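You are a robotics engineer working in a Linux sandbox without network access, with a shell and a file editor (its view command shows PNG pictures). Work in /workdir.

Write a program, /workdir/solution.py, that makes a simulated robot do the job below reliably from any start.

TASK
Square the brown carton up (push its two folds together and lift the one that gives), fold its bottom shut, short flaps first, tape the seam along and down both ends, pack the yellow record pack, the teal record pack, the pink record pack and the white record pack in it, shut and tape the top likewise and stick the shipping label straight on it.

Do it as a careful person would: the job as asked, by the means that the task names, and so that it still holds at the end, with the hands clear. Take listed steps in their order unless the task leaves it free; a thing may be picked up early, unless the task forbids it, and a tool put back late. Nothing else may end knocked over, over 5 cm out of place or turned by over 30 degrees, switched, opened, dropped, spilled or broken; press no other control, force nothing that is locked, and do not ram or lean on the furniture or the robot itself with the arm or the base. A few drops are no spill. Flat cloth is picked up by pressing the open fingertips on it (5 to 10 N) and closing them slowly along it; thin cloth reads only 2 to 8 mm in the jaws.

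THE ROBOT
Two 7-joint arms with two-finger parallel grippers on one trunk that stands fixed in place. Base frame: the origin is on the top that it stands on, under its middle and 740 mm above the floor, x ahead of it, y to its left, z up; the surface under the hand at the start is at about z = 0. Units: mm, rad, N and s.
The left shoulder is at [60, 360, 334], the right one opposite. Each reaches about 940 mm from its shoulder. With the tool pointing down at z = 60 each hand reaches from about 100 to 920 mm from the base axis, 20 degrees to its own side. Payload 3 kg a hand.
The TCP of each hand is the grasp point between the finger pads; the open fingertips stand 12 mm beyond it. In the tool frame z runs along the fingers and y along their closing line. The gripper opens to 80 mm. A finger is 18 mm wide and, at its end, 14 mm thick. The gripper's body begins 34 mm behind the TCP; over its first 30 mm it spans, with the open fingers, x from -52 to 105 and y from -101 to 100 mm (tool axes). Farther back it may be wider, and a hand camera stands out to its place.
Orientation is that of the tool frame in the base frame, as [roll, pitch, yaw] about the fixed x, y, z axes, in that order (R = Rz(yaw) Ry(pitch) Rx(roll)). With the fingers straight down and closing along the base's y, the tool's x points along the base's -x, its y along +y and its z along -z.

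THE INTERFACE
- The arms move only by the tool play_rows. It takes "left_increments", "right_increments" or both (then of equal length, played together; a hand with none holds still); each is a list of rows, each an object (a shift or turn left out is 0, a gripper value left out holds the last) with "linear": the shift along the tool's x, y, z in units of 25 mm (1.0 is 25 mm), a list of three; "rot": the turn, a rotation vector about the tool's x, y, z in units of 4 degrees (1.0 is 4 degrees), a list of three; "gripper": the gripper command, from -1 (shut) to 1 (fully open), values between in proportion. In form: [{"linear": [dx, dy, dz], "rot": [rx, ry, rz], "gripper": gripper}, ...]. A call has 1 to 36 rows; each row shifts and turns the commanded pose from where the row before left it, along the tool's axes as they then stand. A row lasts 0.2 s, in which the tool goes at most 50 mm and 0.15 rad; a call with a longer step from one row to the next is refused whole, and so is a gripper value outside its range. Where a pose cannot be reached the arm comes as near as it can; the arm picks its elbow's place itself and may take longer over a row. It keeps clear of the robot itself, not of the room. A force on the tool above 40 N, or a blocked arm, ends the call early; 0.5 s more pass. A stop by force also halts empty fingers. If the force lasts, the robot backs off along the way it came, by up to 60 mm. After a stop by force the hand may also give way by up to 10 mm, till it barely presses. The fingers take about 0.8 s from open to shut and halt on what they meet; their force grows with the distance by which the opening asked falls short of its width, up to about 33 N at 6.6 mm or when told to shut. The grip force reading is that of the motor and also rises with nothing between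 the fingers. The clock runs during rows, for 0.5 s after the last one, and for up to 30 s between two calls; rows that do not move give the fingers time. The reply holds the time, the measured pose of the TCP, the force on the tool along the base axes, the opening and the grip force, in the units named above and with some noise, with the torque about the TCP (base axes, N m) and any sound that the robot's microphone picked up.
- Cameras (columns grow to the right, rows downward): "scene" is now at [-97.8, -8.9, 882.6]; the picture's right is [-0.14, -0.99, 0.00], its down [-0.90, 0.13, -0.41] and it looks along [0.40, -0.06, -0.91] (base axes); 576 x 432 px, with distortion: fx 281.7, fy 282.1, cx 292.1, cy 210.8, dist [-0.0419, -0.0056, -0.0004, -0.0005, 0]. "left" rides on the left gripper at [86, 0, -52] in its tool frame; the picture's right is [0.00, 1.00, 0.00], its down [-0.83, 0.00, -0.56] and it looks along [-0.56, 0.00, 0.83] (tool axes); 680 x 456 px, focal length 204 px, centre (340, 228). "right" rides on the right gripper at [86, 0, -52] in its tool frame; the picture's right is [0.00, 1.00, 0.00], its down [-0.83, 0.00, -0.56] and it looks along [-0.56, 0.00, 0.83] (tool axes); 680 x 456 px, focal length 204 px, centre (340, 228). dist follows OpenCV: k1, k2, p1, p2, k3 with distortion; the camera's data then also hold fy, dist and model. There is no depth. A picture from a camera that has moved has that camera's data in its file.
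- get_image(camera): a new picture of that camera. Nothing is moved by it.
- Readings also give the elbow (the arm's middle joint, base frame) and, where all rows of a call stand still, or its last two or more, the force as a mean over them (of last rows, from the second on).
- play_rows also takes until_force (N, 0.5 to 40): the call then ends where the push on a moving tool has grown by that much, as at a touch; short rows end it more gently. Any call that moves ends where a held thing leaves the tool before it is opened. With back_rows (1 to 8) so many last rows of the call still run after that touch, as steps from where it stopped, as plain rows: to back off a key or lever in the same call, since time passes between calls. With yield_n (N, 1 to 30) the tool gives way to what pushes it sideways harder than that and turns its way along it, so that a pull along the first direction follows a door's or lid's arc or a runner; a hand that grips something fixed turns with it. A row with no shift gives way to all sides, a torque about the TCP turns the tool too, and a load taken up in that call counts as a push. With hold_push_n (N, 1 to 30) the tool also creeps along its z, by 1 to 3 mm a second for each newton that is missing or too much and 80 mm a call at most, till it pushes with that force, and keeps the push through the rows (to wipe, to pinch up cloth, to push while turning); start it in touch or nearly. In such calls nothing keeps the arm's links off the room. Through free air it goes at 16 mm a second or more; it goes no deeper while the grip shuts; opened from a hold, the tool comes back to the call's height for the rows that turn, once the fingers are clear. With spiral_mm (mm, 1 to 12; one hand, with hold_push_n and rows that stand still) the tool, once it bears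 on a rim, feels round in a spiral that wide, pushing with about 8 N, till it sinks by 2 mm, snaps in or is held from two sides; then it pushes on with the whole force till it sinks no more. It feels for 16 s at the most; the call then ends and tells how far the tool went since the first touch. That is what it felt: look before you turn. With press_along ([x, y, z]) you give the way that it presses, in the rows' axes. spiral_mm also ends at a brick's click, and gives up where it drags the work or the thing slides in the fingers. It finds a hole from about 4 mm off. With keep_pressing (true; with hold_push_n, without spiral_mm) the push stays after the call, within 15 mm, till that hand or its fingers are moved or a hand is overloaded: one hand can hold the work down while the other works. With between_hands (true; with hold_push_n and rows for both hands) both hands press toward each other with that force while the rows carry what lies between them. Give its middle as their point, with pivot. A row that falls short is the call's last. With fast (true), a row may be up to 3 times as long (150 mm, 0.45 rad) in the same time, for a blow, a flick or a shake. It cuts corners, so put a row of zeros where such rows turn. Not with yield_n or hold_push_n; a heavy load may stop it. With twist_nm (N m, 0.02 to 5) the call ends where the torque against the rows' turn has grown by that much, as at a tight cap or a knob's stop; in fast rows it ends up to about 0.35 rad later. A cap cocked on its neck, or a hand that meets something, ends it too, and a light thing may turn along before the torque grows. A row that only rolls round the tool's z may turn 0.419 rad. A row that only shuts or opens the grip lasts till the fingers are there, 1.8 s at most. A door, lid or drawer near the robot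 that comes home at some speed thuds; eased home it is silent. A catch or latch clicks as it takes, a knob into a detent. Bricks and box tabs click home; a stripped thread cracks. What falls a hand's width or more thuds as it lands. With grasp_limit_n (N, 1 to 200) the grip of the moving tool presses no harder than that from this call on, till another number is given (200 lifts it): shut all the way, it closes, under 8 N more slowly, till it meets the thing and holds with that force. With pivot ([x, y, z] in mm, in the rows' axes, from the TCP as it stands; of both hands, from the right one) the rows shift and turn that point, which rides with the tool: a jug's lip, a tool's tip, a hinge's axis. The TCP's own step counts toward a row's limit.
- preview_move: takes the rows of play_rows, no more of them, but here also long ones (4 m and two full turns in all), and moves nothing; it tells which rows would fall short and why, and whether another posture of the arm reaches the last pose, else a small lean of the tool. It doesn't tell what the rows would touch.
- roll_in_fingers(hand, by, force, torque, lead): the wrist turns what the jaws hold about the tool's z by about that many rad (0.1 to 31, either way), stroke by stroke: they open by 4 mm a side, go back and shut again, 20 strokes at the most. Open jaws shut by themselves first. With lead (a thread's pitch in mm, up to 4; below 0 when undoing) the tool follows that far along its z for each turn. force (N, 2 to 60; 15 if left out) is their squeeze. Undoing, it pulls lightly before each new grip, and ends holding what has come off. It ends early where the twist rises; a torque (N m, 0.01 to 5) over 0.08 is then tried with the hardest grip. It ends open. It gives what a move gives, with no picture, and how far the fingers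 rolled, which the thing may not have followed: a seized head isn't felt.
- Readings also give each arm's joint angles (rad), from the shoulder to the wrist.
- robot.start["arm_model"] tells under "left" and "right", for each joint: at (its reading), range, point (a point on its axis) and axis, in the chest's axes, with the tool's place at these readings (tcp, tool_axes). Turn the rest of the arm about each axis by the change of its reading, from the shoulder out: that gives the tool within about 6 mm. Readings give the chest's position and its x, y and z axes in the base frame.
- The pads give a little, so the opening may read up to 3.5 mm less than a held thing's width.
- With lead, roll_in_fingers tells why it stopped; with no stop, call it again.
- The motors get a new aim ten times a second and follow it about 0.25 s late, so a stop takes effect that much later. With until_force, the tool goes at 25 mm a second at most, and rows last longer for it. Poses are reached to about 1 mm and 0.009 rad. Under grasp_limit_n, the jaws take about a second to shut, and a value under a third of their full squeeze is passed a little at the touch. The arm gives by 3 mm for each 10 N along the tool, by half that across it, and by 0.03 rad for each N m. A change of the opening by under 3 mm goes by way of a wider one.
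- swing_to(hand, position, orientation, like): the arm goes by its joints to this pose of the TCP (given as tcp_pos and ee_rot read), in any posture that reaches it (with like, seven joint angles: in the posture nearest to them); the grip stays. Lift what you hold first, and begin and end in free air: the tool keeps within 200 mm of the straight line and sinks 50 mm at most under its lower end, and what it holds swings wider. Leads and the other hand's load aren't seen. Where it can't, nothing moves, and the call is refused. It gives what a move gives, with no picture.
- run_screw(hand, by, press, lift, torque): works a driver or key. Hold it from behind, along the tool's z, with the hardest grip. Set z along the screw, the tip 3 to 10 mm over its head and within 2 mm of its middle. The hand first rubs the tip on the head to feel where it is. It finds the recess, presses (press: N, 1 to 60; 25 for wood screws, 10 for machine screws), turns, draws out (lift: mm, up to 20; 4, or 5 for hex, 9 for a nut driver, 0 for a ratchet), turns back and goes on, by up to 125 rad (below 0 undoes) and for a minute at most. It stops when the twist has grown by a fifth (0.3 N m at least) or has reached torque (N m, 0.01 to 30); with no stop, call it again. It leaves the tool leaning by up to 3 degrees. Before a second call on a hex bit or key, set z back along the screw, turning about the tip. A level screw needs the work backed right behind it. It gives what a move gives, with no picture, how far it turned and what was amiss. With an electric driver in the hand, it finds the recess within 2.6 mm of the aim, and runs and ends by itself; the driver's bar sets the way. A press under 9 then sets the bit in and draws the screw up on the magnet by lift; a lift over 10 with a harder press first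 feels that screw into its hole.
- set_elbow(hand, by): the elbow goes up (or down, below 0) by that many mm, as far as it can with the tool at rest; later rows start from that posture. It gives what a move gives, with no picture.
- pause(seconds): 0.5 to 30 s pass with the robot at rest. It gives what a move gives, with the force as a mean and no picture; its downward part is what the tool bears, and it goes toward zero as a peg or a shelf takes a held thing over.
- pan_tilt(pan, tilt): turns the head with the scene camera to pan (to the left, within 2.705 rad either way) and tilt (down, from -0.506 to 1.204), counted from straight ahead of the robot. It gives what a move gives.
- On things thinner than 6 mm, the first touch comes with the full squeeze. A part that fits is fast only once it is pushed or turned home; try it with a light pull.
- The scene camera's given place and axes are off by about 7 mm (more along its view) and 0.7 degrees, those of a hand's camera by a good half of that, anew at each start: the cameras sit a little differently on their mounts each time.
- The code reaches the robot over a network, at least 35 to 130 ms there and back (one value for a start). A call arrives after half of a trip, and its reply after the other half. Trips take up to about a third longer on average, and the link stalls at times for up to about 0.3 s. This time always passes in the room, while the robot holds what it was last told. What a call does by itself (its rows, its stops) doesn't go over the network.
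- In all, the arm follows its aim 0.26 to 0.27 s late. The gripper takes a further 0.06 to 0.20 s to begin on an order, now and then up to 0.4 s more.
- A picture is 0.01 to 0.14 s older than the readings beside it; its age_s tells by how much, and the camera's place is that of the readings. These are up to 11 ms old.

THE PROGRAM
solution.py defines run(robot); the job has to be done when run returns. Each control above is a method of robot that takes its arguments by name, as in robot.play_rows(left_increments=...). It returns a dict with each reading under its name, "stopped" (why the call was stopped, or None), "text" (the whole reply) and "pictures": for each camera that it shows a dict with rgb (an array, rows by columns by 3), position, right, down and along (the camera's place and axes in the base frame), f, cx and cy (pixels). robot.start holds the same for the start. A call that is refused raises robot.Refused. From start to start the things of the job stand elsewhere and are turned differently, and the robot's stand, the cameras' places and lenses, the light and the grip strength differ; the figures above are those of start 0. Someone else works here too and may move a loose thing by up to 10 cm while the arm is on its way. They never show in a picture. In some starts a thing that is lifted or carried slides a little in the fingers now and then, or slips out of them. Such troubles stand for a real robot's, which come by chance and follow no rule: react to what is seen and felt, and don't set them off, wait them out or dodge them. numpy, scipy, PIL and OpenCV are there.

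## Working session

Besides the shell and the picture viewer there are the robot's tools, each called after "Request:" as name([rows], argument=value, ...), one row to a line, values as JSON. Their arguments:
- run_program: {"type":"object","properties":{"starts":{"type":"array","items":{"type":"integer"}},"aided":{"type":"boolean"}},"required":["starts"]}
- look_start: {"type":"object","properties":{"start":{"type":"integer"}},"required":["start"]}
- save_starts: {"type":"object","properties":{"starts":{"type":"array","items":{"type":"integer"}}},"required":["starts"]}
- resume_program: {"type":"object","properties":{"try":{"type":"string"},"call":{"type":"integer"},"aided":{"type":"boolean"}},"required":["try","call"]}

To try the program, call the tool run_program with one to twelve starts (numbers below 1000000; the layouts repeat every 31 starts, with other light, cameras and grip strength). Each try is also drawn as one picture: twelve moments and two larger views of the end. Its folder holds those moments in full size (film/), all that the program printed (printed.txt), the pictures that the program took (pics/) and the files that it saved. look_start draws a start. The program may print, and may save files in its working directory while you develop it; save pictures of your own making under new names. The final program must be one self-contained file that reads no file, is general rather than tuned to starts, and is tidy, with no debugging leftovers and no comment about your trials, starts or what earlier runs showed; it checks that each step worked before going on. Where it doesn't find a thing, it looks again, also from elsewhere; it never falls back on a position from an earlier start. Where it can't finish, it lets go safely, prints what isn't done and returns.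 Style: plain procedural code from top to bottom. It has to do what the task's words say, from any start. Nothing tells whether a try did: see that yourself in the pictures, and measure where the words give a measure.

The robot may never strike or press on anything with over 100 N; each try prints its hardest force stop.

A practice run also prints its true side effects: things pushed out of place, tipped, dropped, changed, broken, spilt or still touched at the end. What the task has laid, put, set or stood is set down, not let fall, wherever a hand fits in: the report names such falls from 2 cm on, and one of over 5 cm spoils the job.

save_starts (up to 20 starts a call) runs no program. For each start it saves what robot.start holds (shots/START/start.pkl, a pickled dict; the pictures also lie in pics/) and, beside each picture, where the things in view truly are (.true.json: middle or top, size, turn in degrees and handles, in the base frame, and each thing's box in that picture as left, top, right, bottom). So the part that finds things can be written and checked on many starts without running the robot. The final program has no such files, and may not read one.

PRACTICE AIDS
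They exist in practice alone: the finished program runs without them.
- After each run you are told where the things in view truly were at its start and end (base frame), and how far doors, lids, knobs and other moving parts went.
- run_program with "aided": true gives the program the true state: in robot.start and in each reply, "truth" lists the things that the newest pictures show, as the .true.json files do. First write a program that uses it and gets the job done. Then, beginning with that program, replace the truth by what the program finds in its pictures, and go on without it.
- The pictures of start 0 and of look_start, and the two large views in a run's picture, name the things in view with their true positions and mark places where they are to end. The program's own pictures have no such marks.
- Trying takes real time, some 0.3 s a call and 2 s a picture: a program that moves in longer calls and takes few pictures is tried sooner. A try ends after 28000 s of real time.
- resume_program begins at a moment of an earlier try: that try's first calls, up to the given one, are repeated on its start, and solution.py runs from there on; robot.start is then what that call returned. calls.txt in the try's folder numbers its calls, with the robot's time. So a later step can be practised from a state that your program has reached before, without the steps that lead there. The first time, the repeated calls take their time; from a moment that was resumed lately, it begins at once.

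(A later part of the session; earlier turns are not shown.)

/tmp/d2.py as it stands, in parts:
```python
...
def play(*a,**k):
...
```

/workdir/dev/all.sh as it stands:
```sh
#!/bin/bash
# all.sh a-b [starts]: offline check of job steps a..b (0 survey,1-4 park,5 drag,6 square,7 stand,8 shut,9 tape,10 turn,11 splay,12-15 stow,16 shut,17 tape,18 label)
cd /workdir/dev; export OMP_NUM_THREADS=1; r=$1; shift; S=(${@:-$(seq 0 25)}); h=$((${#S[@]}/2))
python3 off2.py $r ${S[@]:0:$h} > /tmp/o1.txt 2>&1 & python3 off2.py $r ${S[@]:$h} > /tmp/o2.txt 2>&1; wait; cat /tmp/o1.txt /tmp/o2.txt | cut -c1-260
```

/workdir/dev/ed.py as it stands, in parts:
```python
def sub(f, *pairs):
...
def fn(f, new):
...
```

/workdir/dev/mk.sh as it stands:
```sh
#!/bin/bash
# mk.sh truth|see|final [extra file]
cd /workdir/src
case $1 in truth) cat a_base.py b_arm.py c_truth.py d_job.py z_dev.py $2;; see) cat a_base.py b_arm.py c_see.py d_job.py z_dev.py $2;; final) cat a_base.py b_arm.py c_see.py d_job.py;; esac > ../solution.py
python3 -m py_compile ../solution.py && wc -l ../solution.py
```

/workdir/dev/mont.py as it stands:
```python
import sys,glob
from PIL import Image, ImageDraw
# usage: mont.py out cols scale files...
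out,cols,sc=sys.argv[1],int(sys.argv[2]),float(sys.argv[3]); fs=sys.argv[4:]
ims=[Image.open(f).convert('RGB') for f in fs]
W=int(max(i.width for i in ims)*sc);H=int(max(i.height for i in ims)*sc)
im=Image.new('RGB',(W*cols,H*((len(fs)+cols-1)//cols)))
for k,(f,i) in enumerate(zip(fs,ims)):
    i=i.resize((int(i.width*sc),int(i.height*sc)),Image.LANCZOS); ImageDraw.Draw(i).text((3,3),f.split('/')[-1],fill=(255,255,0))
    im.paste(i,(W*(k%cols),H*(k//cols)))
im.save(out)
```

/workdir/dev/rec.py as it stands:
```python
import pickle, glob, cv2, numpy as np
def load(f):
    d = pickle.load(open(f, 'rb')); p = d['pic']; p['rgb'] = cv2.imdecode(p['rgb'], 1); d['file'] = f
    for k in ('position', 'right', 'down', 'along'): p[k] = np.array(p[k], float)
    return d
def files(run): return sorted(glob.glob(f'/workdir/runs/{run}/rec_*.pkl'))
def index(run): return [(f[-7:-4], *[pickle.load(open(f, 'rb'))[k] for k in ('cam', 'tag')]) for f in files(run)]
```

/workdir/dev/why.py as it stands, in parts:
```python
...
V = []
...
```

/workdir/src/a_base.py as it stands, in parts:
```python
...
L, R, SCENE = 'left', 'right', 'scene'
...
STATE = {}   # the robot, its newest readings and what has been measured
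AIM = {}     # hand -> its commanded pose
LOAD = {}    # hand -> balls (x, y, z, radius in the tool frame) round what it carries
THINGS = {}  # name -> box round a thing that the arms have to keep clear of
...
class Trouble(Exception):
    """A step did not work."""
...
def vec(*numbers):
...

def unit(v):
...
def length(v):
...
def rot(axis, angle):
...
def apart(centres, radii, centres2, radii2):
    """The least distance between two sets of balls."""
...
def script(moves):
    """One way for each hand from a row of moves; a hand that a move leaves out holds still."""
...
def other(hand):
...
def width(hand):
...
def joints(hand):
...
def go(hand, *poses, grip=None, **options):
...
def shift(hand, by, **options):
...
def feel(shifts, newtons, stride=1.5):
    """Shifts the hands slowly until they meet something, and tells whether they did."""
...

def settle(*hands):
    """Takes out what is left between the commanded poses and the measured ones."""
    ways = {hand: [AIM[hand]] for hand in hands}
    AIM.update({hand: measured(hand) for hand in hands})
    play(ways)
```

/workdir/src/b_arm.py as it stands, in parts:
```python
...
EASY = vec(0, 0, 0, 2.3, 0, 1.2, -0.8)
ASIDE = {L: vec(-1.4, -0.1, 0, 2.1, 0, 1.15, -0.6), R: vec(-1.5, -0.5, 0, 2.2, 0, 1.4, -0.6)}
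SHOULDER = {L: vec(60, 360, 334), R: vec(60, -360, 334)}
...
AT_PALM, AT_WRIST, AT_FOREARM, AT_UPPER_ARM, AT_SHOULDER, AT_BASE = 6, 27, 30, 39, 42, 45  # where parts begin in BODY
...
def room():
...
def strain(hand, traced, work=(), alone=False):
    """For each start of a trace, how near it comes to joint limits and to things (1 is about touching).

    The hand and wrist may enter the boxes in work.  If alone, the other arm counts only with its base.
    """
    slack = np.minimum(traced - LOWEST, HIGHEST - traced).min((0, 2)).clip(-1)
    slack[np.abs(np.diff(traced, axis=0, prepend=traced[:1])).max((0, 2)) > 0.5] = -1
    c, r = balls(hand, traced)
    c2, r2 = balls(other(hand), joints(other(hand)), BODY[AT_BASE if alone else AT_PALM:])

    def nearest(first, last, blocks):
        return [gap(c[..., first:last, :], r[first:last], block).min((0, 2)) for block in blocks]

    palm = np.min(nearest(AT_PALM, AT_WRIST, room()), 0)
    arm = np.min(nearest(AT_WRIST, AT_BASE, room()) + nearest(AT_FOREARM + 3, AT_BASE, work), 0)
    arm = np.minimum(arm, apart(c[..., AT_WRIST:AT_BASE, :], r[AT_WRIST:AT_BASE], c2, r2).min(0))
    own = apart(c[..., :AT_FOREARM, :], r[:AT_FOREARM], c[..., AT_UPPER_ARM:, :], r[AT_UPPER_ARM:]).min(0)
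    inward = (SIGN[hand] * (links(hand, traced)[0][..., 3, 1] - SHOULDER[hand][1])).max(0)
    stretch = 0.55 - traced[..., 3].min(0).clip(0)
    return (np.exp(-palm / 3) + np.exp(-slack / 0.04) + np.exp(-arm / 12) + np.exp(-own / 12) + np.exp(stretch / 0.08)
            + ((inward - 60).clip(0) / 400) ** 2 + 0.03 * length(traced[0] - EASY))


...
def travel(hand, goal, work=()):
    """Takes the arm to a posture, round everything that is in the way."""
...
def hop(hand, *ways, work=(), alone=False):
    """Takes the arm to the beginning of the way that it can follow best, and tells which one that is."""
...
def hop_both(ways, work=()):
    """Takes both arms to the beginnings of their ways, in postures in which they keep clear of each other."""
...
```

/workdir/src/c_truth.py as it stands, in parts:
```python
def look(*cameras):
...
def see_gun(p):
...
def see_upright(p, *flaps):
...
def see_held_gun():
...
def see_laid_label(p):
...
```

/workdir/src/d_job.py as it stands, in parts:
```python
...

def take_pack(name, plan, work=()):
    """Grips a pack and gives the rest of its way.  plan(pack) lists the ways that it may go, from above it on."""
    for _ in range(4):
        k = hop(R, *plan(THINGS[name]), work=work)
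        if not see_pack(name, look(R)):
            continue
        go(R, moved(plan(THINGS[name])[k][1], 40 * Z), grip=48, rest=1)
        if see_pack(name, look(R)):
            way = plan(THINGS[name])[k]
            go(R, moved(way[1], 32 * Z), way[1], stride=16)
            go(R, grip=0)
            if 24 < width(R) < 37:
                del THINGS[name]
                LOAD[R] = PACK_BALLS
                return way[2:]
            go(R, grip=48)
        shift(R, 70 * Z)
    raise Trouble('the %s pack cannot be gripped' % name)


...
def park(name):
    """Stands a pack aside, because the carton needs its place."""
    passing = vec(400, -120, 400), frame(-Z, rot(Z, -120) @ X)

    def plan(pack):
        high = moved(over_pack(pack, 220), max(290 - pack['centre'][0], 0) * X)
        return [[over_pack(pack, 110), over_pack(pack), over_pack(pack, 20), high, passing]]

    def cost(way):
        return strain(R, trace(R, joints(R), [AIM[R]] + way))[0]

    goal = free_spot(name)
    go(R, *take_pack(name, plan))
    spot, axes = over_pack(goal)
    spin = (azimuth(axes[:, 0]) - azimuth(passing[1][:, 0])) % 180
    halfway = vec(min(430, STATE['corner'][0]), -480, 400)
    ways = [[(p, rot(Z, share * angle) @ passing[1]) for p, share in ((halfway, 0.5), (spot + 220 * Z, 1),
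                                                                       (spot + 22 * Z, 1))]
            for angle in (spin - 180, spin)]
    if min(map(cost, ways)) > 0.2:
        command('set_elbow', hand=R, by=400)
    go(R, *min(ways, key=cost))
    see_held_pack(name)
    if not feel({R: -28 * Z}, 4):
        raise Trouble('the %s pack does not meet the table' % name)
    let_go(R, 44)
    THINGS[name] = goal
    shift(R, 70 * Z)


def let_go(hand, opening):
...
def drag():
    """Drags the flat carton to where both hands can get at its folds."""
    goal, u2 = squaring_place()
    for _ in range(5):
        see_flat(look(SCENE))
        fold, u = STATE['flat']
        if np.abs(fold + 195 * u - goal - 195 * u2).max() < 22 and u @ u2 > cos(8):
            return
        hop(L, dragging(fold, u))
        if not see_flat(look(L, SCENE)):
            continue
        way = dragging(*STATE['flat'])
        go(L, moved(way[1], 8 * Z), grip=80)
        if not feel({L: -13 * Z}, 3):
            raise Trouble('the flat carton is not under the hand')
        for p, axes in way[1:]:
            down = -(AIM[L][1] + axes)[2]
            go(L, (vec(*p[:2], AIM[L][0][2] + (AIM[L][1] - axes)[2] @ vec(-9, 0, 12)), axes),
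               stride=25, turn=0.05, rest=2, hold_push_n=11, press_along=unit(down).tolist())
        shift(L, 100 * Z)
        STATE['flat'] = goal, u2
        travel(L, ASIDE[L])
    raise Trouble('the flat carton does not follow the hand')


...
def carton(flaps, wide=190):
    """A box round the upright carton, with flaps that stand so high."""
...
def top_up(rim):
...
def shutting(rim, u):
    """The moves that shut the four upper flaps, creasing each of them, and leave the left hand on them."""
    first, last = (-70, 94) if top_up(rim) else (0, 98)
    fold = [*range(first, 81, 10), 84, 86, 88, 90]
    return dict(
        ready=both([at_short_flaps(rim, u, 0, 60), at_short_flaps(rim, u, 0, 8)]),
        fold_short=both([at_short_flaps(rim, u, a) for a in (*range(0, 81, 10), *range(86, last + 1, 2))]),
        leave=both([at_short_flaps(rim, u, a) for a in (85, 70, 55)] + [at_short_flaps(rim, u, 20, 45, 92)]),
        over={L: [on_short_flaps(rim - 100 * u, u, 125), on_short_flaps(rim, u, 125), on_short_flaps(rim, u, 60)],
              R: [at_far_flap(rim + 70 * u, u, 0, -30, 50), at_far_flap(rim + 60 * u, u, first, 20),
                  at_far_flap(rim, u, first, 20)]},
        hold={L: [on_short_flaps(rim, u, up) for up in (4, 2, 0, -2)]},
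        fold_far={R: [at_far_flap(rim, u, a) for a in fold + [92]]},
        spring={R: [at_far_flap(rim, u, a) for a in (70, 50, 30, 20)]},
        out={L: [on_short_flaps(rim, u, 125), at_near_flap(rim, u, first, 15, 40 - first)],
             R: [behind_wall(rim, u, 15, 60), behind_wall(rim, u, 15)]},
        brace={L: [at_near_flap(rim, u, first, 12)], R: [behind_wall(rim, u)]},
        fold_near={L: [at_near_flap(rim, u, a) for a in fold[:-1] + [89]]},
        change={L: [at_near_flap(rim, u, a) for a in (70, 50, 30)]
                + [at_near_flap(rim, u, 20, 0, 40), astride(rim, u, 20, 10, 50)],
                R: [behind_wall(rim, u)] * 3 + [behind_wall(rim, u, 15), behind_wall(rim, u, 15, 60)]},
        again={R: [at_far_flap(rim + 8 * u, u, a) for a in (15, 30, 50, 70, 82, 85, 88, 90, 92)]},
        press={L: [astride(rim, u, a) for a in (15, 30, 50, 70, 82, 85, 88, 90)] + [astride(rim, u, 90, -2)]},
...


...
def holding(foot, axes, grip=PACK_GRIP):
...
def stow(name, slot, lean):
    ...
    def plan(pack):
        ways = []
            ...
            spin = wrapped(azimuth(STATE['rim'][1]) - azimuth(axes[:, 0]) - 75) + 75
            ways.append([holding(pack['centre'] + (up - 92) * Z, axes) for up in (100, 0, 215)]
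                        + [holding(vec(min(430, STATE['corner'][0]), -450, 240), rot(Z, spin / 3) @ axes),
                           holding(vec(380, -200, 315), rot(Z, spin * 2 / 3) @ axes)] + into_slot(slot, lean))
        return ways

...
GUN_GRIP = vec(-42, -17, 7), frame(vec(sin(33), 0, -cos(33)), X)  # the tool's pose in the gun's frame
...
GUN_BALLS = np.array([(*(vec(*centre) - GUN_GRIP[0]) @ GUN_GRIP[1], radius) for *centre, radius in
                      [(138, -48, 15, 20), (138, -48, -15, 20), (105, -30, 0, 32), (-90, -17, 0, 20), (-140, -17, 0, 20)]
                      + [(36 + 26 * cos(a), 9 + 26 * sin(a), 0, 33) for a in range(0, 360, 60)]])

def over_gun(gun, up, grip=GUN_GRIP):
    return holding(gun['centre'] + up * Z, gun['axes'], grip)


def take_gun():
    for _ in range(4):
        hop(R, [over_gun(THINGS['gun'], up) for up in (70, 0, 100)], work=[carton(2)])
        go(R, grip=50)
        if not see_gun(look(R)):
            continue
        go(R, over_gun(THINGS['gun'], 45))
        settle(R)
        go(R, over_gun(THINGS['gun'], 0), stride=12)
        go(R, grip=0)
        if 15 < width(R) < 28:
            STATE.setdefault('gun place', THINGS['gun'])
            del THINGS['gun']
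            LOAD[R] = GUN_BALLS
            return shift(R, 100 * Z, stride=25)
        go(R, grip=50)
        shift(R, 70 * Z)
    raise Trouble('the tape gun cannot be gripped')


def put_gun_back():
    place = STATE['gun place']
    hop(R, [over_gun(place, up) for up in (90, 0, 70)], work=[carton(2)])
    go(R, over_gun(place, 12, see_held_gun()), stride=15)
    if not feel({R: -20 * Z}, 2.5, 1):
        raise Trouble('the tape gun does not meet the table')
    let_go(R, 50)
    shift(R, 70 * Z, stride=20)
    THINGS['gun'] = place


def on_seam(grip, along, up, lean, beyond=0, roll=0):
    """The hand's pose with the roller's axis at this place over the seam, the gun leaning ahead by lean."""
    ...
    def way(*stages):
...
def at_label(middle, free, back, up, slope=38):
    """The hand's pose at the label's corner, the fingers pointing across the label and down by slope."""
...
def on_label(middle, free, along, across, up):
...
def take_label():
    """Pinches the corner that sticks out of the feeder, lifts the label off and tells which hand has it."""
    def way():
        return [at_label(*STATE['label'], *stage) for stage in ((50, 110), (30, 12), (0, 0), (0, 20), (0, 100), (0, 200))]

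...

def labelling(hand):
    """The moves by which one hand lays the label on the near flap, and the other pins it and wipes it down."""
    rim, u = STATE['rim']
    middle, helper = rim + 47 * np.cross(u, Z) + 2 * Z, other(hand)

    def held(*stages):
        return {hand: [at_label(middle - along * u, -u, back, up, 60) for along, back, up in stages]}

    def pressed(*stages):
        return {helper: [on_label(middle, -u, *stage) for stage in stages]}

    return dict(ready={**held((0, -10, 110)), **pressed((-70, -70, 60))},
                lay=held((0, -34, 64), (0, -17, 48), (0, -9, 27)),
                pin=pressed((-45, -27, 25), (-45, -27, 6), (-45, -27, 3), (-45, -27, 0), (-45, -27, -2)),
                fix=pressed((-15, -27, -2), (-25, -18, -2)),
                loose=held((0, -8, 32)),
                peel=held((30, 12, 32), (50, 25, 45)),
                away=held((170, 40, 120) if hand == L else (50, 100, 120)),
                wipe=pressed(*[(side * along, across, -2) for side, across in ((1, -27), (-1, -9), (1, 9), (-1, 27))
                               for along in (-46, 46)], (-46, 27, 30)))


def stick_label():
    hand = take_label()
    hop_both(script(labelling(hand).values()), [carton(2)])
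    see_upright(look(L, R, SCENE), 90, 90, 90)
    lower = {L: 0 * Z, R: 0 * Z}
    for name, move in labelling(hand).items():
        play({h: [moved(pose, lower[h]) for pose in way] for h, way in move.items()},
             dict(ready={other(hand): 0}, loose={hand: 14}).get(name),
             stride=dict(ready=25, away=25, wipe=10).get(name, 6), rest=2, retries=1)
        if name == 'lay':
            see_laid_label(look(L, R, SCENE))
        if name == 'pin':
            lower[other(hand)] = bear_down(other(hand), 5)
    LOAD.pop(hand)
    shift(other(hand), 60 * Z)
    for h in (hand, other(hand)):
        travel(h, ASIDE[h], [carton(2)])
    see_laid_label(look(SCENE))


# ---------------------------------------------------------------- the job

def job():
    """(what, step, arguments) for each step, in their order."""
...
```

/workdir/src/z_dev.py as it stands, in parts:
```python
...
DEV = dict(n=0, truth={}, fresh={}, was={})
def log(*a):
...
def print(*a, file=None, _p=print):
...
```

View /workdir/runs/064_start8/film.png

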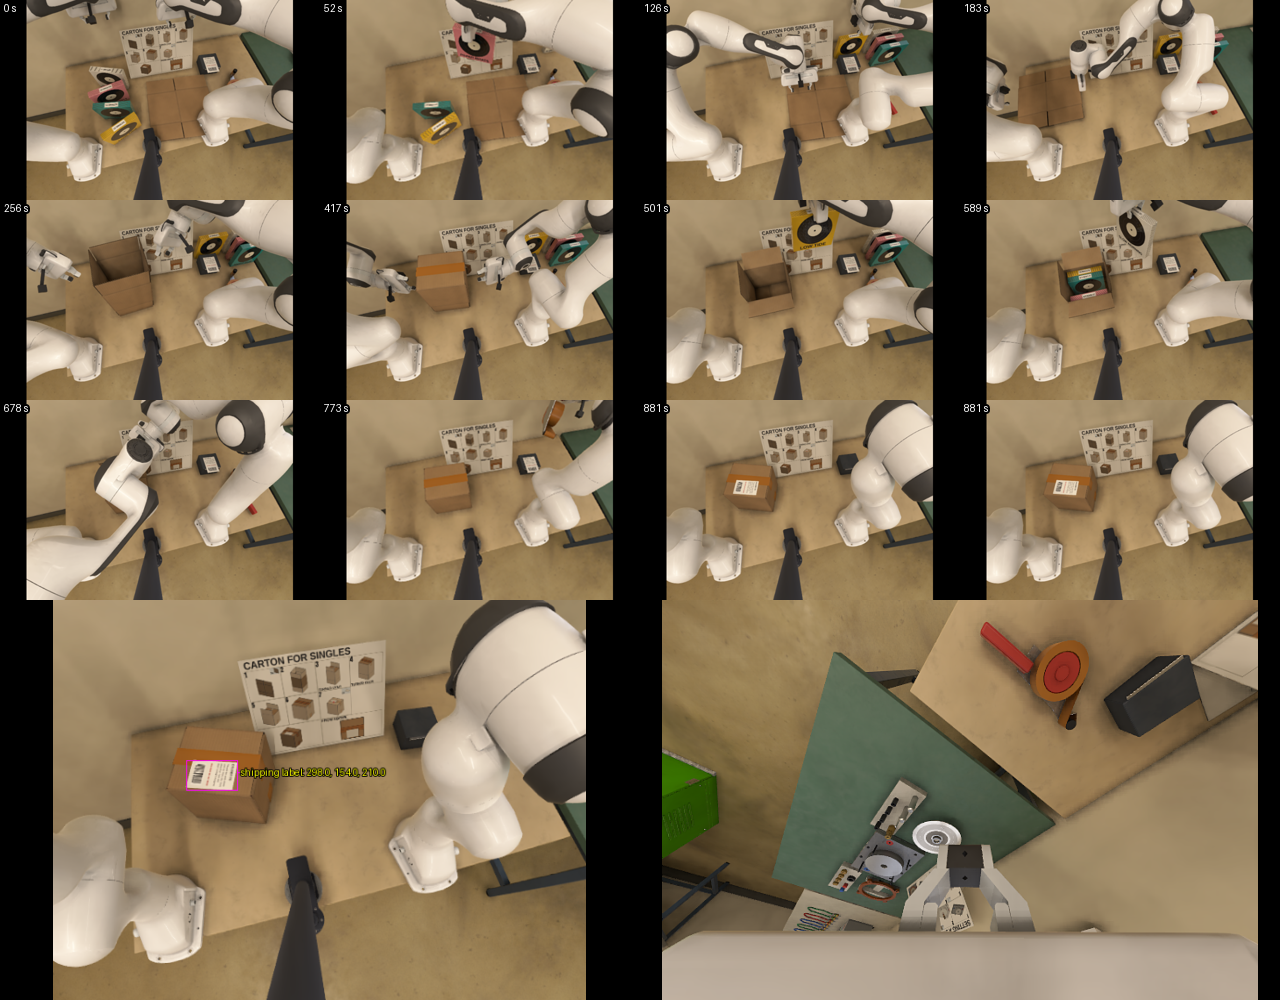

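```bash
cd /workdir/runs; python3 - <<'E'
import glob,re,numpy as np
for f in sorted(glob.glob('06[34]_*/log.txt')):
    out=[]
    for l in open(f):
        m=re.match(r'\s+held (\w+) \[(.*)\] (\d+) (\w+)',l)
        if m:
            v=np.array(m[2].split(),float)
            if m[1]=='gun': bad=np.abs(v).max()>3.5
            else: bad=min(np.abs(v-(0,0,80)).max(),np.abs(v-(-1.4,0,85)).max())>3.5
            if bad: out.append(l.strip())
        m=re.findall(r'[A-Z]{3,}\(.*?\)',l)
        if m: out.append(l.split()[0]+' '+' '.join(m))
    o=[x for x in out if not re.search(r'\(\d+,-[5-8]\d\d,9\d y',x)]
    if o: print(f[:12],o)
E
sed -n '/stow.white\/let_go/,$p' 064_start8/log.txt | grep -v -E "take_gun|put_gun|REFUSED" | cut -c1-140
```

```text
063_start10/ ['#88 LEAFLET(543,-155,133 y-92)']
064_start15/ ['held gun [ 6.3 -0.2 -3.6] 9 True', '#374 RED(142,-608,29 y-20)']
#306 599 stow.white/let_go r(291,60,185) F(0,0,-1) w39   
#307 601 stow.white r(291,62,228) F(0,0,0) w39   
#308 602 stow.white r(290,63,339) F(0,0,0) w39   
    upright [308.9  49.5 208. ] -89.9
    upright [308.8  49.5 208. ] -89.9
#317 614 shut.ready l(300,187,272) F(0,0,0) w0 r(302,-88,272) F(0,1,0) w0   
#318 622 shut.fold_short l(302,112,222) F(-2,4,5) w0 r(302,-13,223) F(-1,-4,5) w0 lT=91 rT=90  
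#319 624 shut.leave l(300,185,316) F(0,0,1) w0 r(302,-86,316) F(0,-1,0) w0 lT=50 rT=50  
    upright [308.8  49.5 208. ] -89.9
#323 630 shut.over l(243,51,279) F(1,0,-1) w80 r(474,-41,208) F(0,0,0) w0   
#324 633 shut.hold l(244,49,220) F(-2,-1,6) w80 lT=90 rT=90  
#325 640 shut.fold_far r(342,-41,227) F(2,0,3) w0 fT=87  
#326 644 shut.fold_far r(340,-41,223) F(0,0,3) w0 fT=90  
#327 648 shut.spring r(394,-41,289) F(0,0,0) w0 fT=34  
#328 651 shut.out l(105,69,338) F(-1,0,0) w80 r(438,-30,195) F(0,0,0) w0 fT=25 lT=86 rT=83  
    upright [308.7  49.5 208. ] -89.9
#332 655 shut.brace l(108,69,228) F(0,0,0) w80 r(421,-30,194) F(0,0,0) w0   
#333 662 shut.fold_near l(247,67,282) F(-5,0,2) w80 bT=23 fT=21 STOP stopped in row 33 (left hand): the force on the tool passed its limit a
#334 667 shut.fold_near l(264,71,261) F(-2,0,3) w80 r(421,-31,194) F(6,-5,-1) w0 bT=53 rT=88  
#335 674 shut.fold_near l(277,70,224) F(-3,1,11) w80 r(421,-31,194) F(7,-5,-2) w0 bT=90 lT=90  
#336 677 shut.change l(246,50,324) F(0,-1,0) w80 r(433,-28,253) F(0,0,0) w0 bT=29 lT=85  
    upright [313.5  54.4 208. ] -93.4
#340 684 shut.again r(336,-45,224) F(1,0,6) w0 fT=90  
    upright [313.1  54.  208. ] -93.7
#344 689 shut.press l(312,67,224) F(-4,4,9) w80 bT=90  
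#345 691 shut.away r(361,-120,293) F(0,0,0) w0   
    upright [313.2  54.1 208. ] -93.8
#364 724 tape r(330,220,334) F(0,0,-4) w22   
#365 look lT=90
    held gun [-0.2  0.2 -0.6] 90 True
#366 725 tape r(330,209,334) F(0,-1,-5) w22   
#367 728 tape r(329,193,335) F(0,5,-4) w22   {'heard': 'rip'}
#368 734 tape r(328,176,405) F(0,0,1) w22   {'heard': 'rip, rip, rip'}
#369 736 tape l(231,61,235) F(-1,0,-1) w80   
#370 739 tape l(230,60,224) F(2,3,7) w80   
#371 740 tape/bear_down l(230,60,224) F(-1,5,11) w80   
#372 744 tape r(319,38,403) F(0,1,3) w22   {'heard': 'rip, rip'}
#373 745 tape/bear_down r(319,38,403) F(0,0,1) w22   
#374 750 tape r(304,-173,360) F(1,0,1) w22   {'heard': 'rip, rip, rip'}
#375 756 tape r(304,-184,290) F(-2,-4,-4) w22   {'heard': 'rip, rip'}
#376 759 tape r(306,-160,308) F(0,-5,-5) w22   {'heard': 'snap'}
#377 761 tape r(301,-222,365) F(-1,0,-4) w22   
#378 762 tape l(234,120,291) F(0,-1,1) w80   
    held gun [-0.1 -0.2  0.1] 1 True
    upright unseen
#401 805 stick_label/take_label l(338,-408,84) F(1,-1,0) w46   
#403 806 stick_label/take_label l(338,-408,84) F(0,0,0) w46   
#404 806 stick_label/take_label/settle l(341,-407,84) F(0,0,0) w46   
#405 808 stick_label/take_label l(338,-436,72) F(0,0,-1) w46   
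#406 810 stick_label/take_label l(339,-437,91) F(1,0,0) w0   
#407 812 stick_label/take_label l(339,-437,173) F(0,0,-1) w0   
#408 814 stick_label/take_label l(338,-436,272) F(0,0,0) w0   
    upright [313.4  53.8 208. ] -93.5
#417 829 stick_label.ready l(292,101,317) F(0,0,0) w0 r(195,-7,284) F(0,0,0) w0   
#418 833 stick_label.lay l(293,101,235) F(0,0,0) w1   
    label [-46.4   4.2  17. ] 178.0 12 [210.0, 239.0] True
#422 838 stick_label.pin r(240,15,225) F(0,-1,6) w0   
#423 839 stick_label.fix r(240,23,225) F(-2,-2,4) w1  STOP stopped in row 3 (right hand): the force on the tool passed its limit at 40 N (th
#424 842 stick_label.fix l(293,102,234) F(0,3,0) w1 r(240,38,225) F(-4,-5,12) w0   
#425 844 stick_label.fix l(294,102,234) F(2,-1,1) w1 r(248,36,225) F(-4,2,9) w0   
#426 845 stick_label.loose l(294,102,239) F(0,0,0) w14   
#427 849 stick_label.peel l(330,149,252) F(0,0,0) w14   
#428 851 stick_label.away l(353,267,327) F(0,1,0) w14   
#429 859 stick_label.wipe r(280,92,225) F(-2,-7,11) w0   
#430 860 stick_label.wipe r(293,102,225) F(0,-2,4) w0  STOP stopped in row 4 (right hand): the force on the tool passed its limit at 40 N (t
#431 864 stick_label.wipe l(352,268,327) F(0,0,1) w14 r(297,86,225) F(0,6,7) w1   
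#432 868 stick_label.wipe l(352,268,327) F(0,0,0) w14 r(292,11,253) F(0,0,0) w0   
#433 869 stick_label.wipe r(294,10,313) F(0,1,0) w0   
    label [-15.4 100.2   2. ] 162.0 0 [210.0, 210.0] True
END cpu 36
```

```bash
cd /workdir/dev; export OMP_NUM_THREADS=1
python3 - <<'E'
from rec import *
for s in (19,14):
    r=pickle.load(open(files(f'064_start{s}')[-1],'rb'))['r']; print([(r[k]) for k in r if 'reach' in k], r['right_joint angles'])
E
python3 why.py 3 5 13; cp /tmp/m.png /tmp/a.png; python3 why.py 18 0.8 12 23 16 | cut -c1-220; python3 mont.py /tmp/m.png 1 0.8 /tmp/m.png; python3 -c "
import cv2,numpy as np
a=cv2.resize(cv2.imread('/tmp/a.png'),None,fx=.8,fy=.8); cv2.imwrite('/tmp/m.png',np.vstack([a,cv2.imread('/tmp/m.png')]))"
```

```text
["row 4 (row 4: the arm would meet the robot's body; short by 9.0 mm and 0.0 rad)"] [0.072, -0.773, -1.925, 2.859, 2.222, -0.197, -0.892]
["row 4 (row 4: the arm would meet the robot's body; short by 8.0 mm and 0.0 rad)"] [-0.089, -0.757, -1.663, 2.756, 2.707, -0.543, -1.473]
   park.teal/cost/strain right 12.83 [-1.1  1.1  2.2  2.3 -0.8  1.6  0.3] [-2.5  1.8  1.8  2.4 -1.6  1.9 -0.1] pa94 sl-10 ar161 ow180 st-155 in-200
   park.teal/cost/strain right 28814774.94 [-1.1  1.1  2.2  2.3 -0.8  1.6  0.3] [-2.2  2.4  2.1  2.4 -2.   2.5 -3.4] pa62 sl-68 ar16 ow162 st-153 in-200
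13 [] {'arms': -1} [451.5 103. ]
12 [] {'arms': -21} [429.2 -50.3]
   stick_label/take_label/ranked/strain left 72004899426.33 [-1.6 -1.2  2.8  1.   0.8  0.1 -2. ] [-27.   -1.9  40.8  12.1  -6.3   7.2  -7.8] pa10 sl-100 ar-49 ow108 st26 in323
23 ['STOP 18 no posture of the arms reaches there'] {} [440.2  -0.9]
16 [] {'l-wall': -22, 'l-table': -24, 'l-leaflet': -23, 'arms': -62} [434.2  -2.9]
```

View /tmp/m.png

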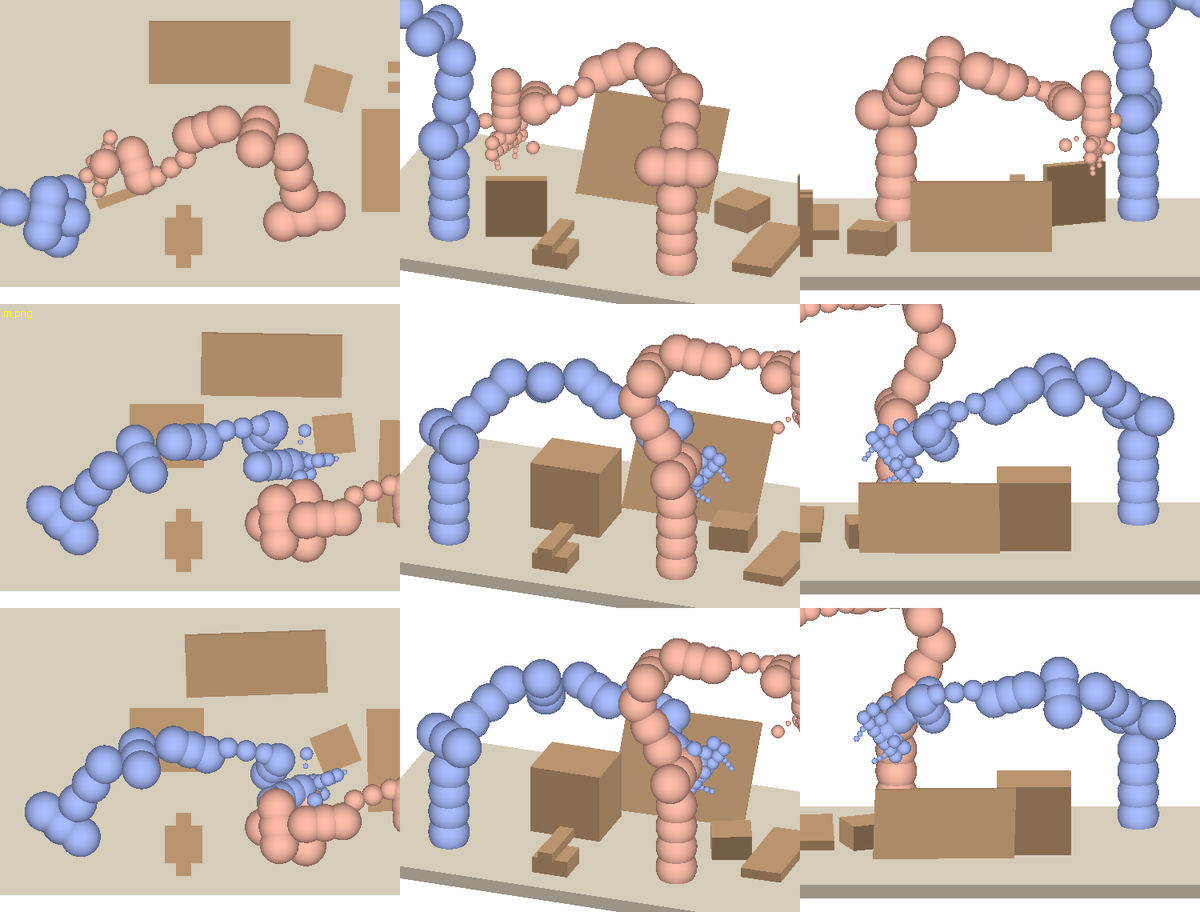

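```bash
cd /workdir/dev; export OMP_NUM_THREADS=1; python3 - <<'E'
from ed import *
sub('b_arm', "ASIDE = {L: vec(-1.4, -0.1, 0, 2.1, 0, 1.15, -0.6), R: vec(-1.5, -0.5, 0, 2.2, 0, 1.4, -0.6)}",
 "ASIDE = {L: vec(-2.1, 0.25, 0.7, 1.9, -0.2, 1.1, -0.6), R: vec(0.15, -0.3, -1.6, 2.1, -0.3, 1.1, -0.6)}",
"""    palm = np.min(nearest(AT_PALM, AT_WRIST, room()), 0)
    arm = np.min(nearest(AT_WRIST, AT_BASE, room()) + nearest(AT_FOREARM + 3, AT_BASE, work), 0)
    arm = np.minimum(arm, apart(c[..., AT_WRIST:AT_BASE, :], r[AT_WRIST:AT_BASE], c2, r2).min(0))
""", """    def from_mate(first, last):
        return [apart(c[..., first:last, :], r[first:last], c2, r2).min(0)]

    palm = np.min(nearest(AT_PALM, AT_WRIST, room()) + from_mate(AT_PALM, AT_WRIST), 0)
    arm = np.min(nearest(AT_WRIST, AT_BASE, room()) + from_mate(AT_WRIST, AT_BASE)
                 + nearest(AT_FOREARM + 3, AT_BASE, work), 0)
""")
sub('a_base', "def settle(*hands):", '''def slide(hand, pose, newtons, stride):
    """Slides the fingertips, pressed down with that force, to the pose's place on what they touch."""
    for _ in range(4):
        height = AIM[hand][0][2] + (AIM[hand][1] - pose[1])[2] @ vec(9 * np.sign(-pose[1][2, 0]), 0, 12)
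        try:
            return go(hand, (vec(*pose[0][:2], height), pose[1]), stride=stride, turn=0.05, rest=2,
                      hold_push_n=newtons, press_along=unit(-(AIM[hand][1] + pose[1])[2]).tolist())
        except Trouble:
            continue
    raise Trouble('the fingertips do not slide on')


def settle(*hands):''')
sub('d_job', """        for p, axes in way[1:]:
            down = -(AIM[L][1] + axes)[2]
            go(L, (vec(*p[:2], AIM[L][0][2] + (AIM[L][1] - axes)[2] @ vec(-9, 0, 12)), axes),
               stride=25, turn=0.05, rest=2, hold_push_n=11, press_along=unit(down).tolist())
""", """        for pose in way[1:]:
            slide(L, pose, 11, 25)
""", "(spot + 220 * Z, 1)", "(spot + 250 * Z, 1)", "-480, 400)", "-480, 425)", "for up in (100, 0, 215)]", "for up in (100, 0, 245)]", "-450, 240)", "-450, 265)",
"fold = [*range(first, 81, 10), 84, 86, 88, 90]", "fold = sorted({*range(first, 81, 10), 84, 86, 88, 90, *(range(12, 30, 1) if top_up(rim) else ())})",
"(0, 20), (0, 100), (0, 200))]", "(0, 20), (0, 100), (0, 160))]")
fn('d_job', '''
def over_gun(gun, up, grip=GUN_GRIP):
    """The hand's pose over the gun; it leans away from the arm's own base where the gun lies close to it."""
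    p, axes = holding(gun['centre'], gun['axes'], grip)
    outward = rot(gun['axes'][:, 0], np.clip(0.55 * (235 - length((p - SHOULDER[R])[:2])), 0, 22))
    return p + up * outward @ Z, outward @ axes
''')
fn('d_job', '''
def take_gun():
    for _ in range(5):
        hop(R, [over_gun(THINGS['gun'], up) for up in (70, 0, 100)], work=[carton(2)])
        go(R, grip=50)
        if not see_gun(look(R)):
            continue
        gun = THINGS['gun']
        STATE.setdefault('gun place', gun)
        go(R, over_gun(gun, 45))
        settle(R)
        go(R, over_gun(gun, 0), stride=12, retries=1)
        if lift(R, [over_gun(gun, 100)], 15, 30):
            del THINGS['gun']
            LOAD[R] = GUN_BALLS
            return
        go(R, over_gun(gun, 70), grip=50)
    raise Trouble('the tape gun cannot be gripped')
''')
fn('d_job', '''
def put_gun_back():
    place = dict(STATE['gun place'])
    place['centre'] = place['centre'] - Y * np.clip(235 - length((over_gun(place, 0)[0] - SHOULDER[R])[:2]), 0, 35)
    hop(R, [over_gun(place, up) for up in (90, 0, 70)], work=[carton(2)])
    go(R, over_gun(place, 25, see_held_gun()), stride=15)
    if not feel({R: -35 * Z}, 2.5, 1):
        raise Trouble('the tape gun does not meet the table')
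    let_go(R, 50)
    go(R, over_gun(place, 75), stride=20)
    THINGS['gun'] = place
''')
sub('d_job', "def take_pack(name", '''def lift(hand, way, thinnest, thickest):
    """Shuts the fingers, lifts the thing along the way and tells whether it is still between them."""
    go(hand, grip=0, retries=1)
    if thinnest < width(hand) < thickest:
        try:
            go(hand, *way, stride=25)
        except Slipped:
            return False
    return thinnest < width(hand) < thickest


def take_pack(name''')
fn('d_job', '''
def labelling(hand):
    """The moves by which one hand lays the label on the near flap, and the other pins it and wipes it down."""
    rim, u = STATE['rim']
    middle, helper = rim + 47 * np.cross(u, Z) + 2 * Z, other(hand)

    def held(*stages):
        return {hand: [at_label(middle - along * u, -u, back, up, 60) for along, back, up in stages]}

    def pressed(*stages):
        return {helper: [on_label(middle, -u, *stage) for stage in stages]}

    return dict(ready={**held((0, -10, 110)), **pressed((-70, -70, 60))},
                lay=held((0, -34, 64), (0, -17, 48), (0, -9, 27)),
                pin=pressed((-45, -27, 25), (-45, -27, 9), (-45, -27, 6)),
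                fix=pressed((-45, -27, 0), (-15, -27, 0), (-25, -18, 0)),
                loose=held((0, -8, 32)),
                peel=held((30, 12, 32), (50, 25, 45)),
                away=held((170, 40, 120) if hand == L else (50, 100, 120)),
                wipe=pressed(*[(side * along, across, 0) for side, across in ((1, -27), (-1, -9), (1, 9), (-1, 27))
                               for along in (-46, 46)]))
''')
fn('d_job', '''
def stick_label():
    hand = take_label()
    helper = other(hand)
    hop_both(script(labelling(hand).values()), [carton(2)])
    see_upright(look(L, R, SCENE), 90, 90, 90)
    for name, move in labelling(hand).items():
        if name in ('fix', 'wipe'):
            for pose in move[helper]:
                slide(helper, pose, 5, 7)
        else:
            play(move, dict(ready={helper: 0}, loose={hand: 14}).get(name), rest=2, retries=1,
                 stride=25 if name in ('ready', 'away') else 6)
        if name == 'lay':
            see_laid_label(look(L, R, SCENE))
        if name == 'pin' and not feel({helper: -12 * Z}, 2, 0.6):
            raise Trouble('the label is not under the hand')
    LOAD.pop(hand)
    shift(helper, 90 * Z)
    for arm in (hand, helper):
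        travel(arm, ASIDE[arm], [carton(2)])
    see_laid_label(look(SCENE))
''')
E
cat > /tmp/x_gun.py <<'E'
def twice():
    STATE['rim'] = vec(300, 50, 10), -Y
    for k in range(2):
        take_gun(); see_held_gun(); log(joints(R), DEV['truth']['red tape gun']); put_gun_back(); look(R); log(DEV['truth']['red tape gun']['centre'], DEV['truth']['red tape gun']['yaw'])
def job(): return [('a', survey, ()), ('b', twice, ())]
E
./mk.sh truth /tmp/x_gun.py; (time ./all.sh 0-18) > /tmp/all0.txt 2>&1 &
```

```text
1386 ../solution.py
```

Request:
run_program(starts=[18,19,9], aided=true)

```text
start 18: the program ran to its end; ended at 21 s after 17 calls; force stops 0; side effects: none; picture: runs/065_start18/film.png
truly, at the start (base frame, mm): yellow record pack middle [97.0, 125.0, 92.0], turned -77.0 degrees; brown carton inside top [133.0, -103.0, 94.0], turned -110.0 degrees; teal record pack middle [217.0, 153.0, 92.0], turned -112.0 degrees; pink record pack middle [307.0, 151.0, 92.0], turned -94.0 degrees; white record pack middle [423.0, 157.0, 92.0], turned -84.0 degrees; shipping label middle [362.0, -468.0, 75.0], turned -93.0 degrees; leaflet middle [539.0, -162.0, 133.0], turned -90.0 degrees; brown carton left top flap middle [366.0, -170.0, 9.0], turned to 0.0 degrees (shut 90.0, open 0.0); brown carton front top flap middle [365.0, -186.0, 2.0], turned to 0.0 degrees (shut 90.0, open 0.0); brown carton back top flap middle [305.0, -355.0, 12.0], turned to 0.0 degrees (shut 90.0, open 0.0); label feeder middle [388.0, -470.0, 38.0], turned -93.0 degrees; brown carton left wall middle [230.0, -122.0, 9.0], turned to 2.0 degrees (shut 90.0, open 0.0)
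truly, at the end (base frame, mm): yellow record pack middle [97.0, 125.0, 92.0], turned -77.0 degrees; brown carton inside top [133.0, -103.0, 94.0], turned -110.0 degrees; teal record pack middle [217.0, 153.0, 92.0], turned -112.0 degrees; pink record pack middle [307.0, 151.0, 92.0], turned -94.0 degrees; white record pack middle [423.0, 157.0, 92.0], turned -84.0 degrees; shipping label middle [362.0, -468.0, 75.0], turned -93.0 degrees; red tape gun middle [153.0, -514.0, 29.0], turned -2.0 degrees; brown carton right wall middle [159.0, -320.0, 5.0], turned to 2.0 degrees (shut 90.0, open 0.0); brown carton back wall middle [164.0, -305.0, 12.0], turned to 178.0 degrees (shut 90.0, open 0.0); brown carton back top flap middle [305.0, -355.0, 12.0], turned to 0.0 degrees (shut 90.0, open 0.0); label feeder middle [388.0, -470.0, 38.0], turned -93.0 degrees; brown carton back bottom flap middle [24.0, -256.0, 12.0], turned to 0.0 degrees (shut 90.0, open 0.0); brown carton left wall middle [230.0, -122.0, 9.0], turned to 2.0 degrees (shut 90.0, open 0.0); brown carton front top flap middle [365.0, -186.0, 2.0], turned to 0.0 degrees (shut 90.0, open 0.0); brown carton left top flap middle [366.0, -170.0, 9.0], turned to 0.0 degrees (shut 90.0, open 0.0); brown carton front bottom flap middle [85.0, -86.0, 2.0], turned to 0.0 degrees (shut 90.0, open 0.0)
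truly, parts that move: brown carton left top flap turns from 90 (shut) to 0 (open) degrees: 0 at the start, 0 to 0 on the way, 0 at the end; brown carton front top flap turns from 90 (shut) to 0 (open) degrees: 0 at the start, 0 to 0 on the way, 0 at the end; brown carton back top flap turns from 90 (shut) to 0 (open) degrees: 0 at the start, 0 to 0 on the way, 0 at the end; brown carton left wall turns from 90 (shut) to 0 (open) degrees: 2 at the start, 2 to 2 on the way, 2 at the end; brown carton back wall turns from 90 (shut) to 0 (open) degrees: 178 at the start, 178 to 178 on the way, 178 at the end; brown carton left bottom flap turns from 90 (shut) to 0 (open) degrees: 0 at the start, 0 to 0 on the way, 0 at the end; brown carton front bottom flap turns from 90 (shut) to 0 (open) degrees: 0 at the start, 0 to 0 on the way, 0 at the end; brown carton right top flap turns from 90 (shut) to 0 (open) degrees: -0 at the start, -0 to -0 on the way, -0 at the end
Stopped at b: a pose was out of reach.
Not done: b

start 19: the program ran to its end; ended at 60 s after 45 calls; force stops 0; side effects: none; picture: runs/065_start19/film.png
truly, at the start (base frame, mm): yellow record pack middle [141.0, 177.0, 92.0], turned -109.0 degrees; brown carton inside top [104.0, -69.0, 94.0], turned -93.0 degrees; teal record pack middle [241.0, 152.0, 92.0], turned -94.0 degrees; pink record pack middle [315.0, 176.0, 92.0], turned -87.0 degrees; white record pack middle [408.0, 140.0, 92.0], turned -79.0 degrees; shipping label middle [363.0, -510.0, 75.0], turned -93.0 degrees; leaflet middle [526.0, -206.0, 133.0], turned -93.0 degrees; brown carton back top flap middle [340.0, -261.0, 12.0], turned to 0.0 degrees (shut 90.0, open 0.0); brown carton left top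 flap middle [347.0, -66.0, 9.0], turned to 0.0 degrees (shut 90.0, open 0.0); brown carton front top flap middle [350.0, -82.0, 2.0], turned to 0.0 degrees (shut 90.0, open 0.0)
truly, at the end (base frame, mm): yellow record pack middle [141.0, 177.0, 92.0], turned -109.0 degrees; brown carton inside top [104.0, -69.0, 94.0], turned -93.0 degrees; teal record pack middle [241.0, 152.0, 92.0], turned -94.0 degrees; pink record pack middle [315.0, 176.0, 92.0], turned -87.0 degrees; white record pack middle [408.0, 140.0, 92.0], turned -79.0 degrees; shipping label middle [363.0, -510.0, 75.0], turned -93.0 degrees; red tape gun middle [149.0, -574.0, 29.0], turned -6.0 degrees; label feeder middle [389.0, -511.0, 38.0], turned -93.0 degrees; brown carton right wall middle [191.0, -269.0, 5.0], turned to 2.0 degrees (shut 90.0, open 0.0); brown carton back wall middle [192.0, -254.0, 12.0], turned to 178.0 degrees (shut 90.0, open 0.0); brown carton back bottom flap middle [43.0, -246.0, 12.0], turned to 0.0 degrees (shut 90.0, open 0.0); brown carton right top flap middle [336.0, -276.0, 5.0], turned to -0.0 degrees (shut 90.0, open 0.0); brown carton back top flap middle [340.0, -261.0, 12.0], turned to 0.0 degrees (shut 90.0, open 0.0)
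truly, parts that move: brown carton back top flap turns from 90 (shut) to 0 (open) degrees: 0 at the start, 0 to 0 on the way, 0 at the end; brown carton left top flap turns from 90 (shut) to 0 (open) degrees: 0 at the start, 0 to 0 on the way, 0 at the end; brown carton front top flap turns from 90 (shut) to 0 (open) degrees: 0 at the start, 0 to 0 on the way, 0 at the end; brown carton back wall turns from 90 (shut) to 0 (open) degrees: 178 at the start, 178 to 178 on the way, 178 at the end; brown carton left wall turns from 90 (shut) to 0 (open) degrees: 2 at the start, 2 to 2 on the way, 2 at the end; brown carton right top flap turns from 90 (shut) to 0 (open) degrees: -0 at the start, -0 to -0 on the way, -0 at the end; brown carton right wall turns from 90 (shut) to 0 (open) degrees: 2 at the start, 2 to 2 on the way, 2 at the end; brown carton back bottom flap turns from 90 (shut) to 0 (open) degrees: 0 at the start, 0 to 0 on the way, 0 at the end

start 9: the program ran to its end; ended at 62 s after 44 calls; force stops 0; side effects: none; picture: runs/065_start9/film.png
truly, at the start (base frame, mm): yellow record pack middle [113.0, 161.0, 92.0], turned -91.0 degrees; brown carton inside top [136.0, -76.0, 94.0], turned -90.0 degrees; teal record pack middle [204.0, 188.0, 92.0], turned -109.0 degrees; pink record pack middle [300.0, 185.0, 92.0], turned -96.0 degrees; white record pack middle [426.0, 147.0, 92.0], turned -63.0 degrees; shipping label middle [391.0, -501.0, 75.0], turned -75.0 degrees; leaflet middle [540.0, -175.0, 133.0], turned -88.0 degrees; brown carton back top flap middle [383.0, -255.0, 12.0], turned to 0.0 degrees (shut 90.0, open 0.0); brown carton left top flap middle [378.0, -60.0, 9.0], turned to 0.0 degrees (shut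 90.0, open 0.0); brown carton front top flap middle [382.0, -75.0, 2.0], turned to 0.0 degrees (shut 90.0, open 0.0); brown carton back wall middle [234.0, -256.0, 12.0], turned to 178.0 degrees (shut 90.0, open 0.0); label feeder middle [416.0, -494.0, 38.0], turned -75.0 degrees; brown carton left wall middle [233.0, -61.0, 9.0], turned to 2.0 degrees (shut 90.0, open 0.0)
truly, at the end (base frame, mm): yellow record pack middle [113.0, 161.0, 92.0], turned -91.0 degrees; brown carton inside top [136.0, -76.0, 94.0], turned -90.0 degrees; teal record pack middle [204.0, 188.0, 92.0], turned -109.0 degrees; pink record pack middle [300.0, 185.0, 92.0], turned -96.0 degrees; white record pack middle [426.0, 147.0, 92.0], turned -63.0 degrees; shipping label middle [391.0, -501.0, 75.0], turned -75.0 degrees; red tape gun middle [141.0, -575.0, 29.0], turned -1.0 degrees; label feeder middle [416.0, -494.0, 38.0], turned -75.0 degrees; brown carton back bottom flap middle [85.0, -256.0, 12.0], turned to 0.0 degrees (shut 90.0, open 0.0); brown carton right wall middle [234.0, -271.0, 5.0], turned to 2.0 degrees (shut 90.0, open 0.0); brown carton back wall middle [234.0, -256.0, 12.0], turned to 178.0 degrees (shut 90.0, open 0.0); brown carton right top flap middle [379.0, -270.0, 5.0], turned to -0.0 degrees (shut 90.0, open 0.0)
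truly, parts that move: brown carton back top flap turns from 90 (shut) to 0 (open) degrees: 0 at the start, 0 to 0 on the way, 0 at the end; brown carton left top flap turns from 90 (shut) to 0 (open) degrees: 0 at the start, 0 to 0 on the way, 0 at the end; brown carton front top flap turns from 90 (shut) to 0 (open) degrees: 0 at the start, 0 to 0 on the way, 0 at the end; brown carton back wall turns from 90 (shut) to 0 (open) degrees: 178 at the start, 178 to 178 on the way, 178 at the end; brown carton left wall turns from 90 (shut) to 0 (open) degrees: 2 at the start, 2 to 2 on the way, 2 at the end; brown carton back bottom flap turns from 90 (shut) to 0 (open) degrees: 0 at the start, 0 to 0 on the way, 0 at the end; brown carton left bottom flap turns from 90 (shut) to 0 (open) degrees: 0 at the start, 0 to 0 on the way, 0 at the end; brown carton front bottom flap turns from 90 (shut) to 0 (open) degrees: 0 at the start, 0 to 0 on the way, 0 at the end
```

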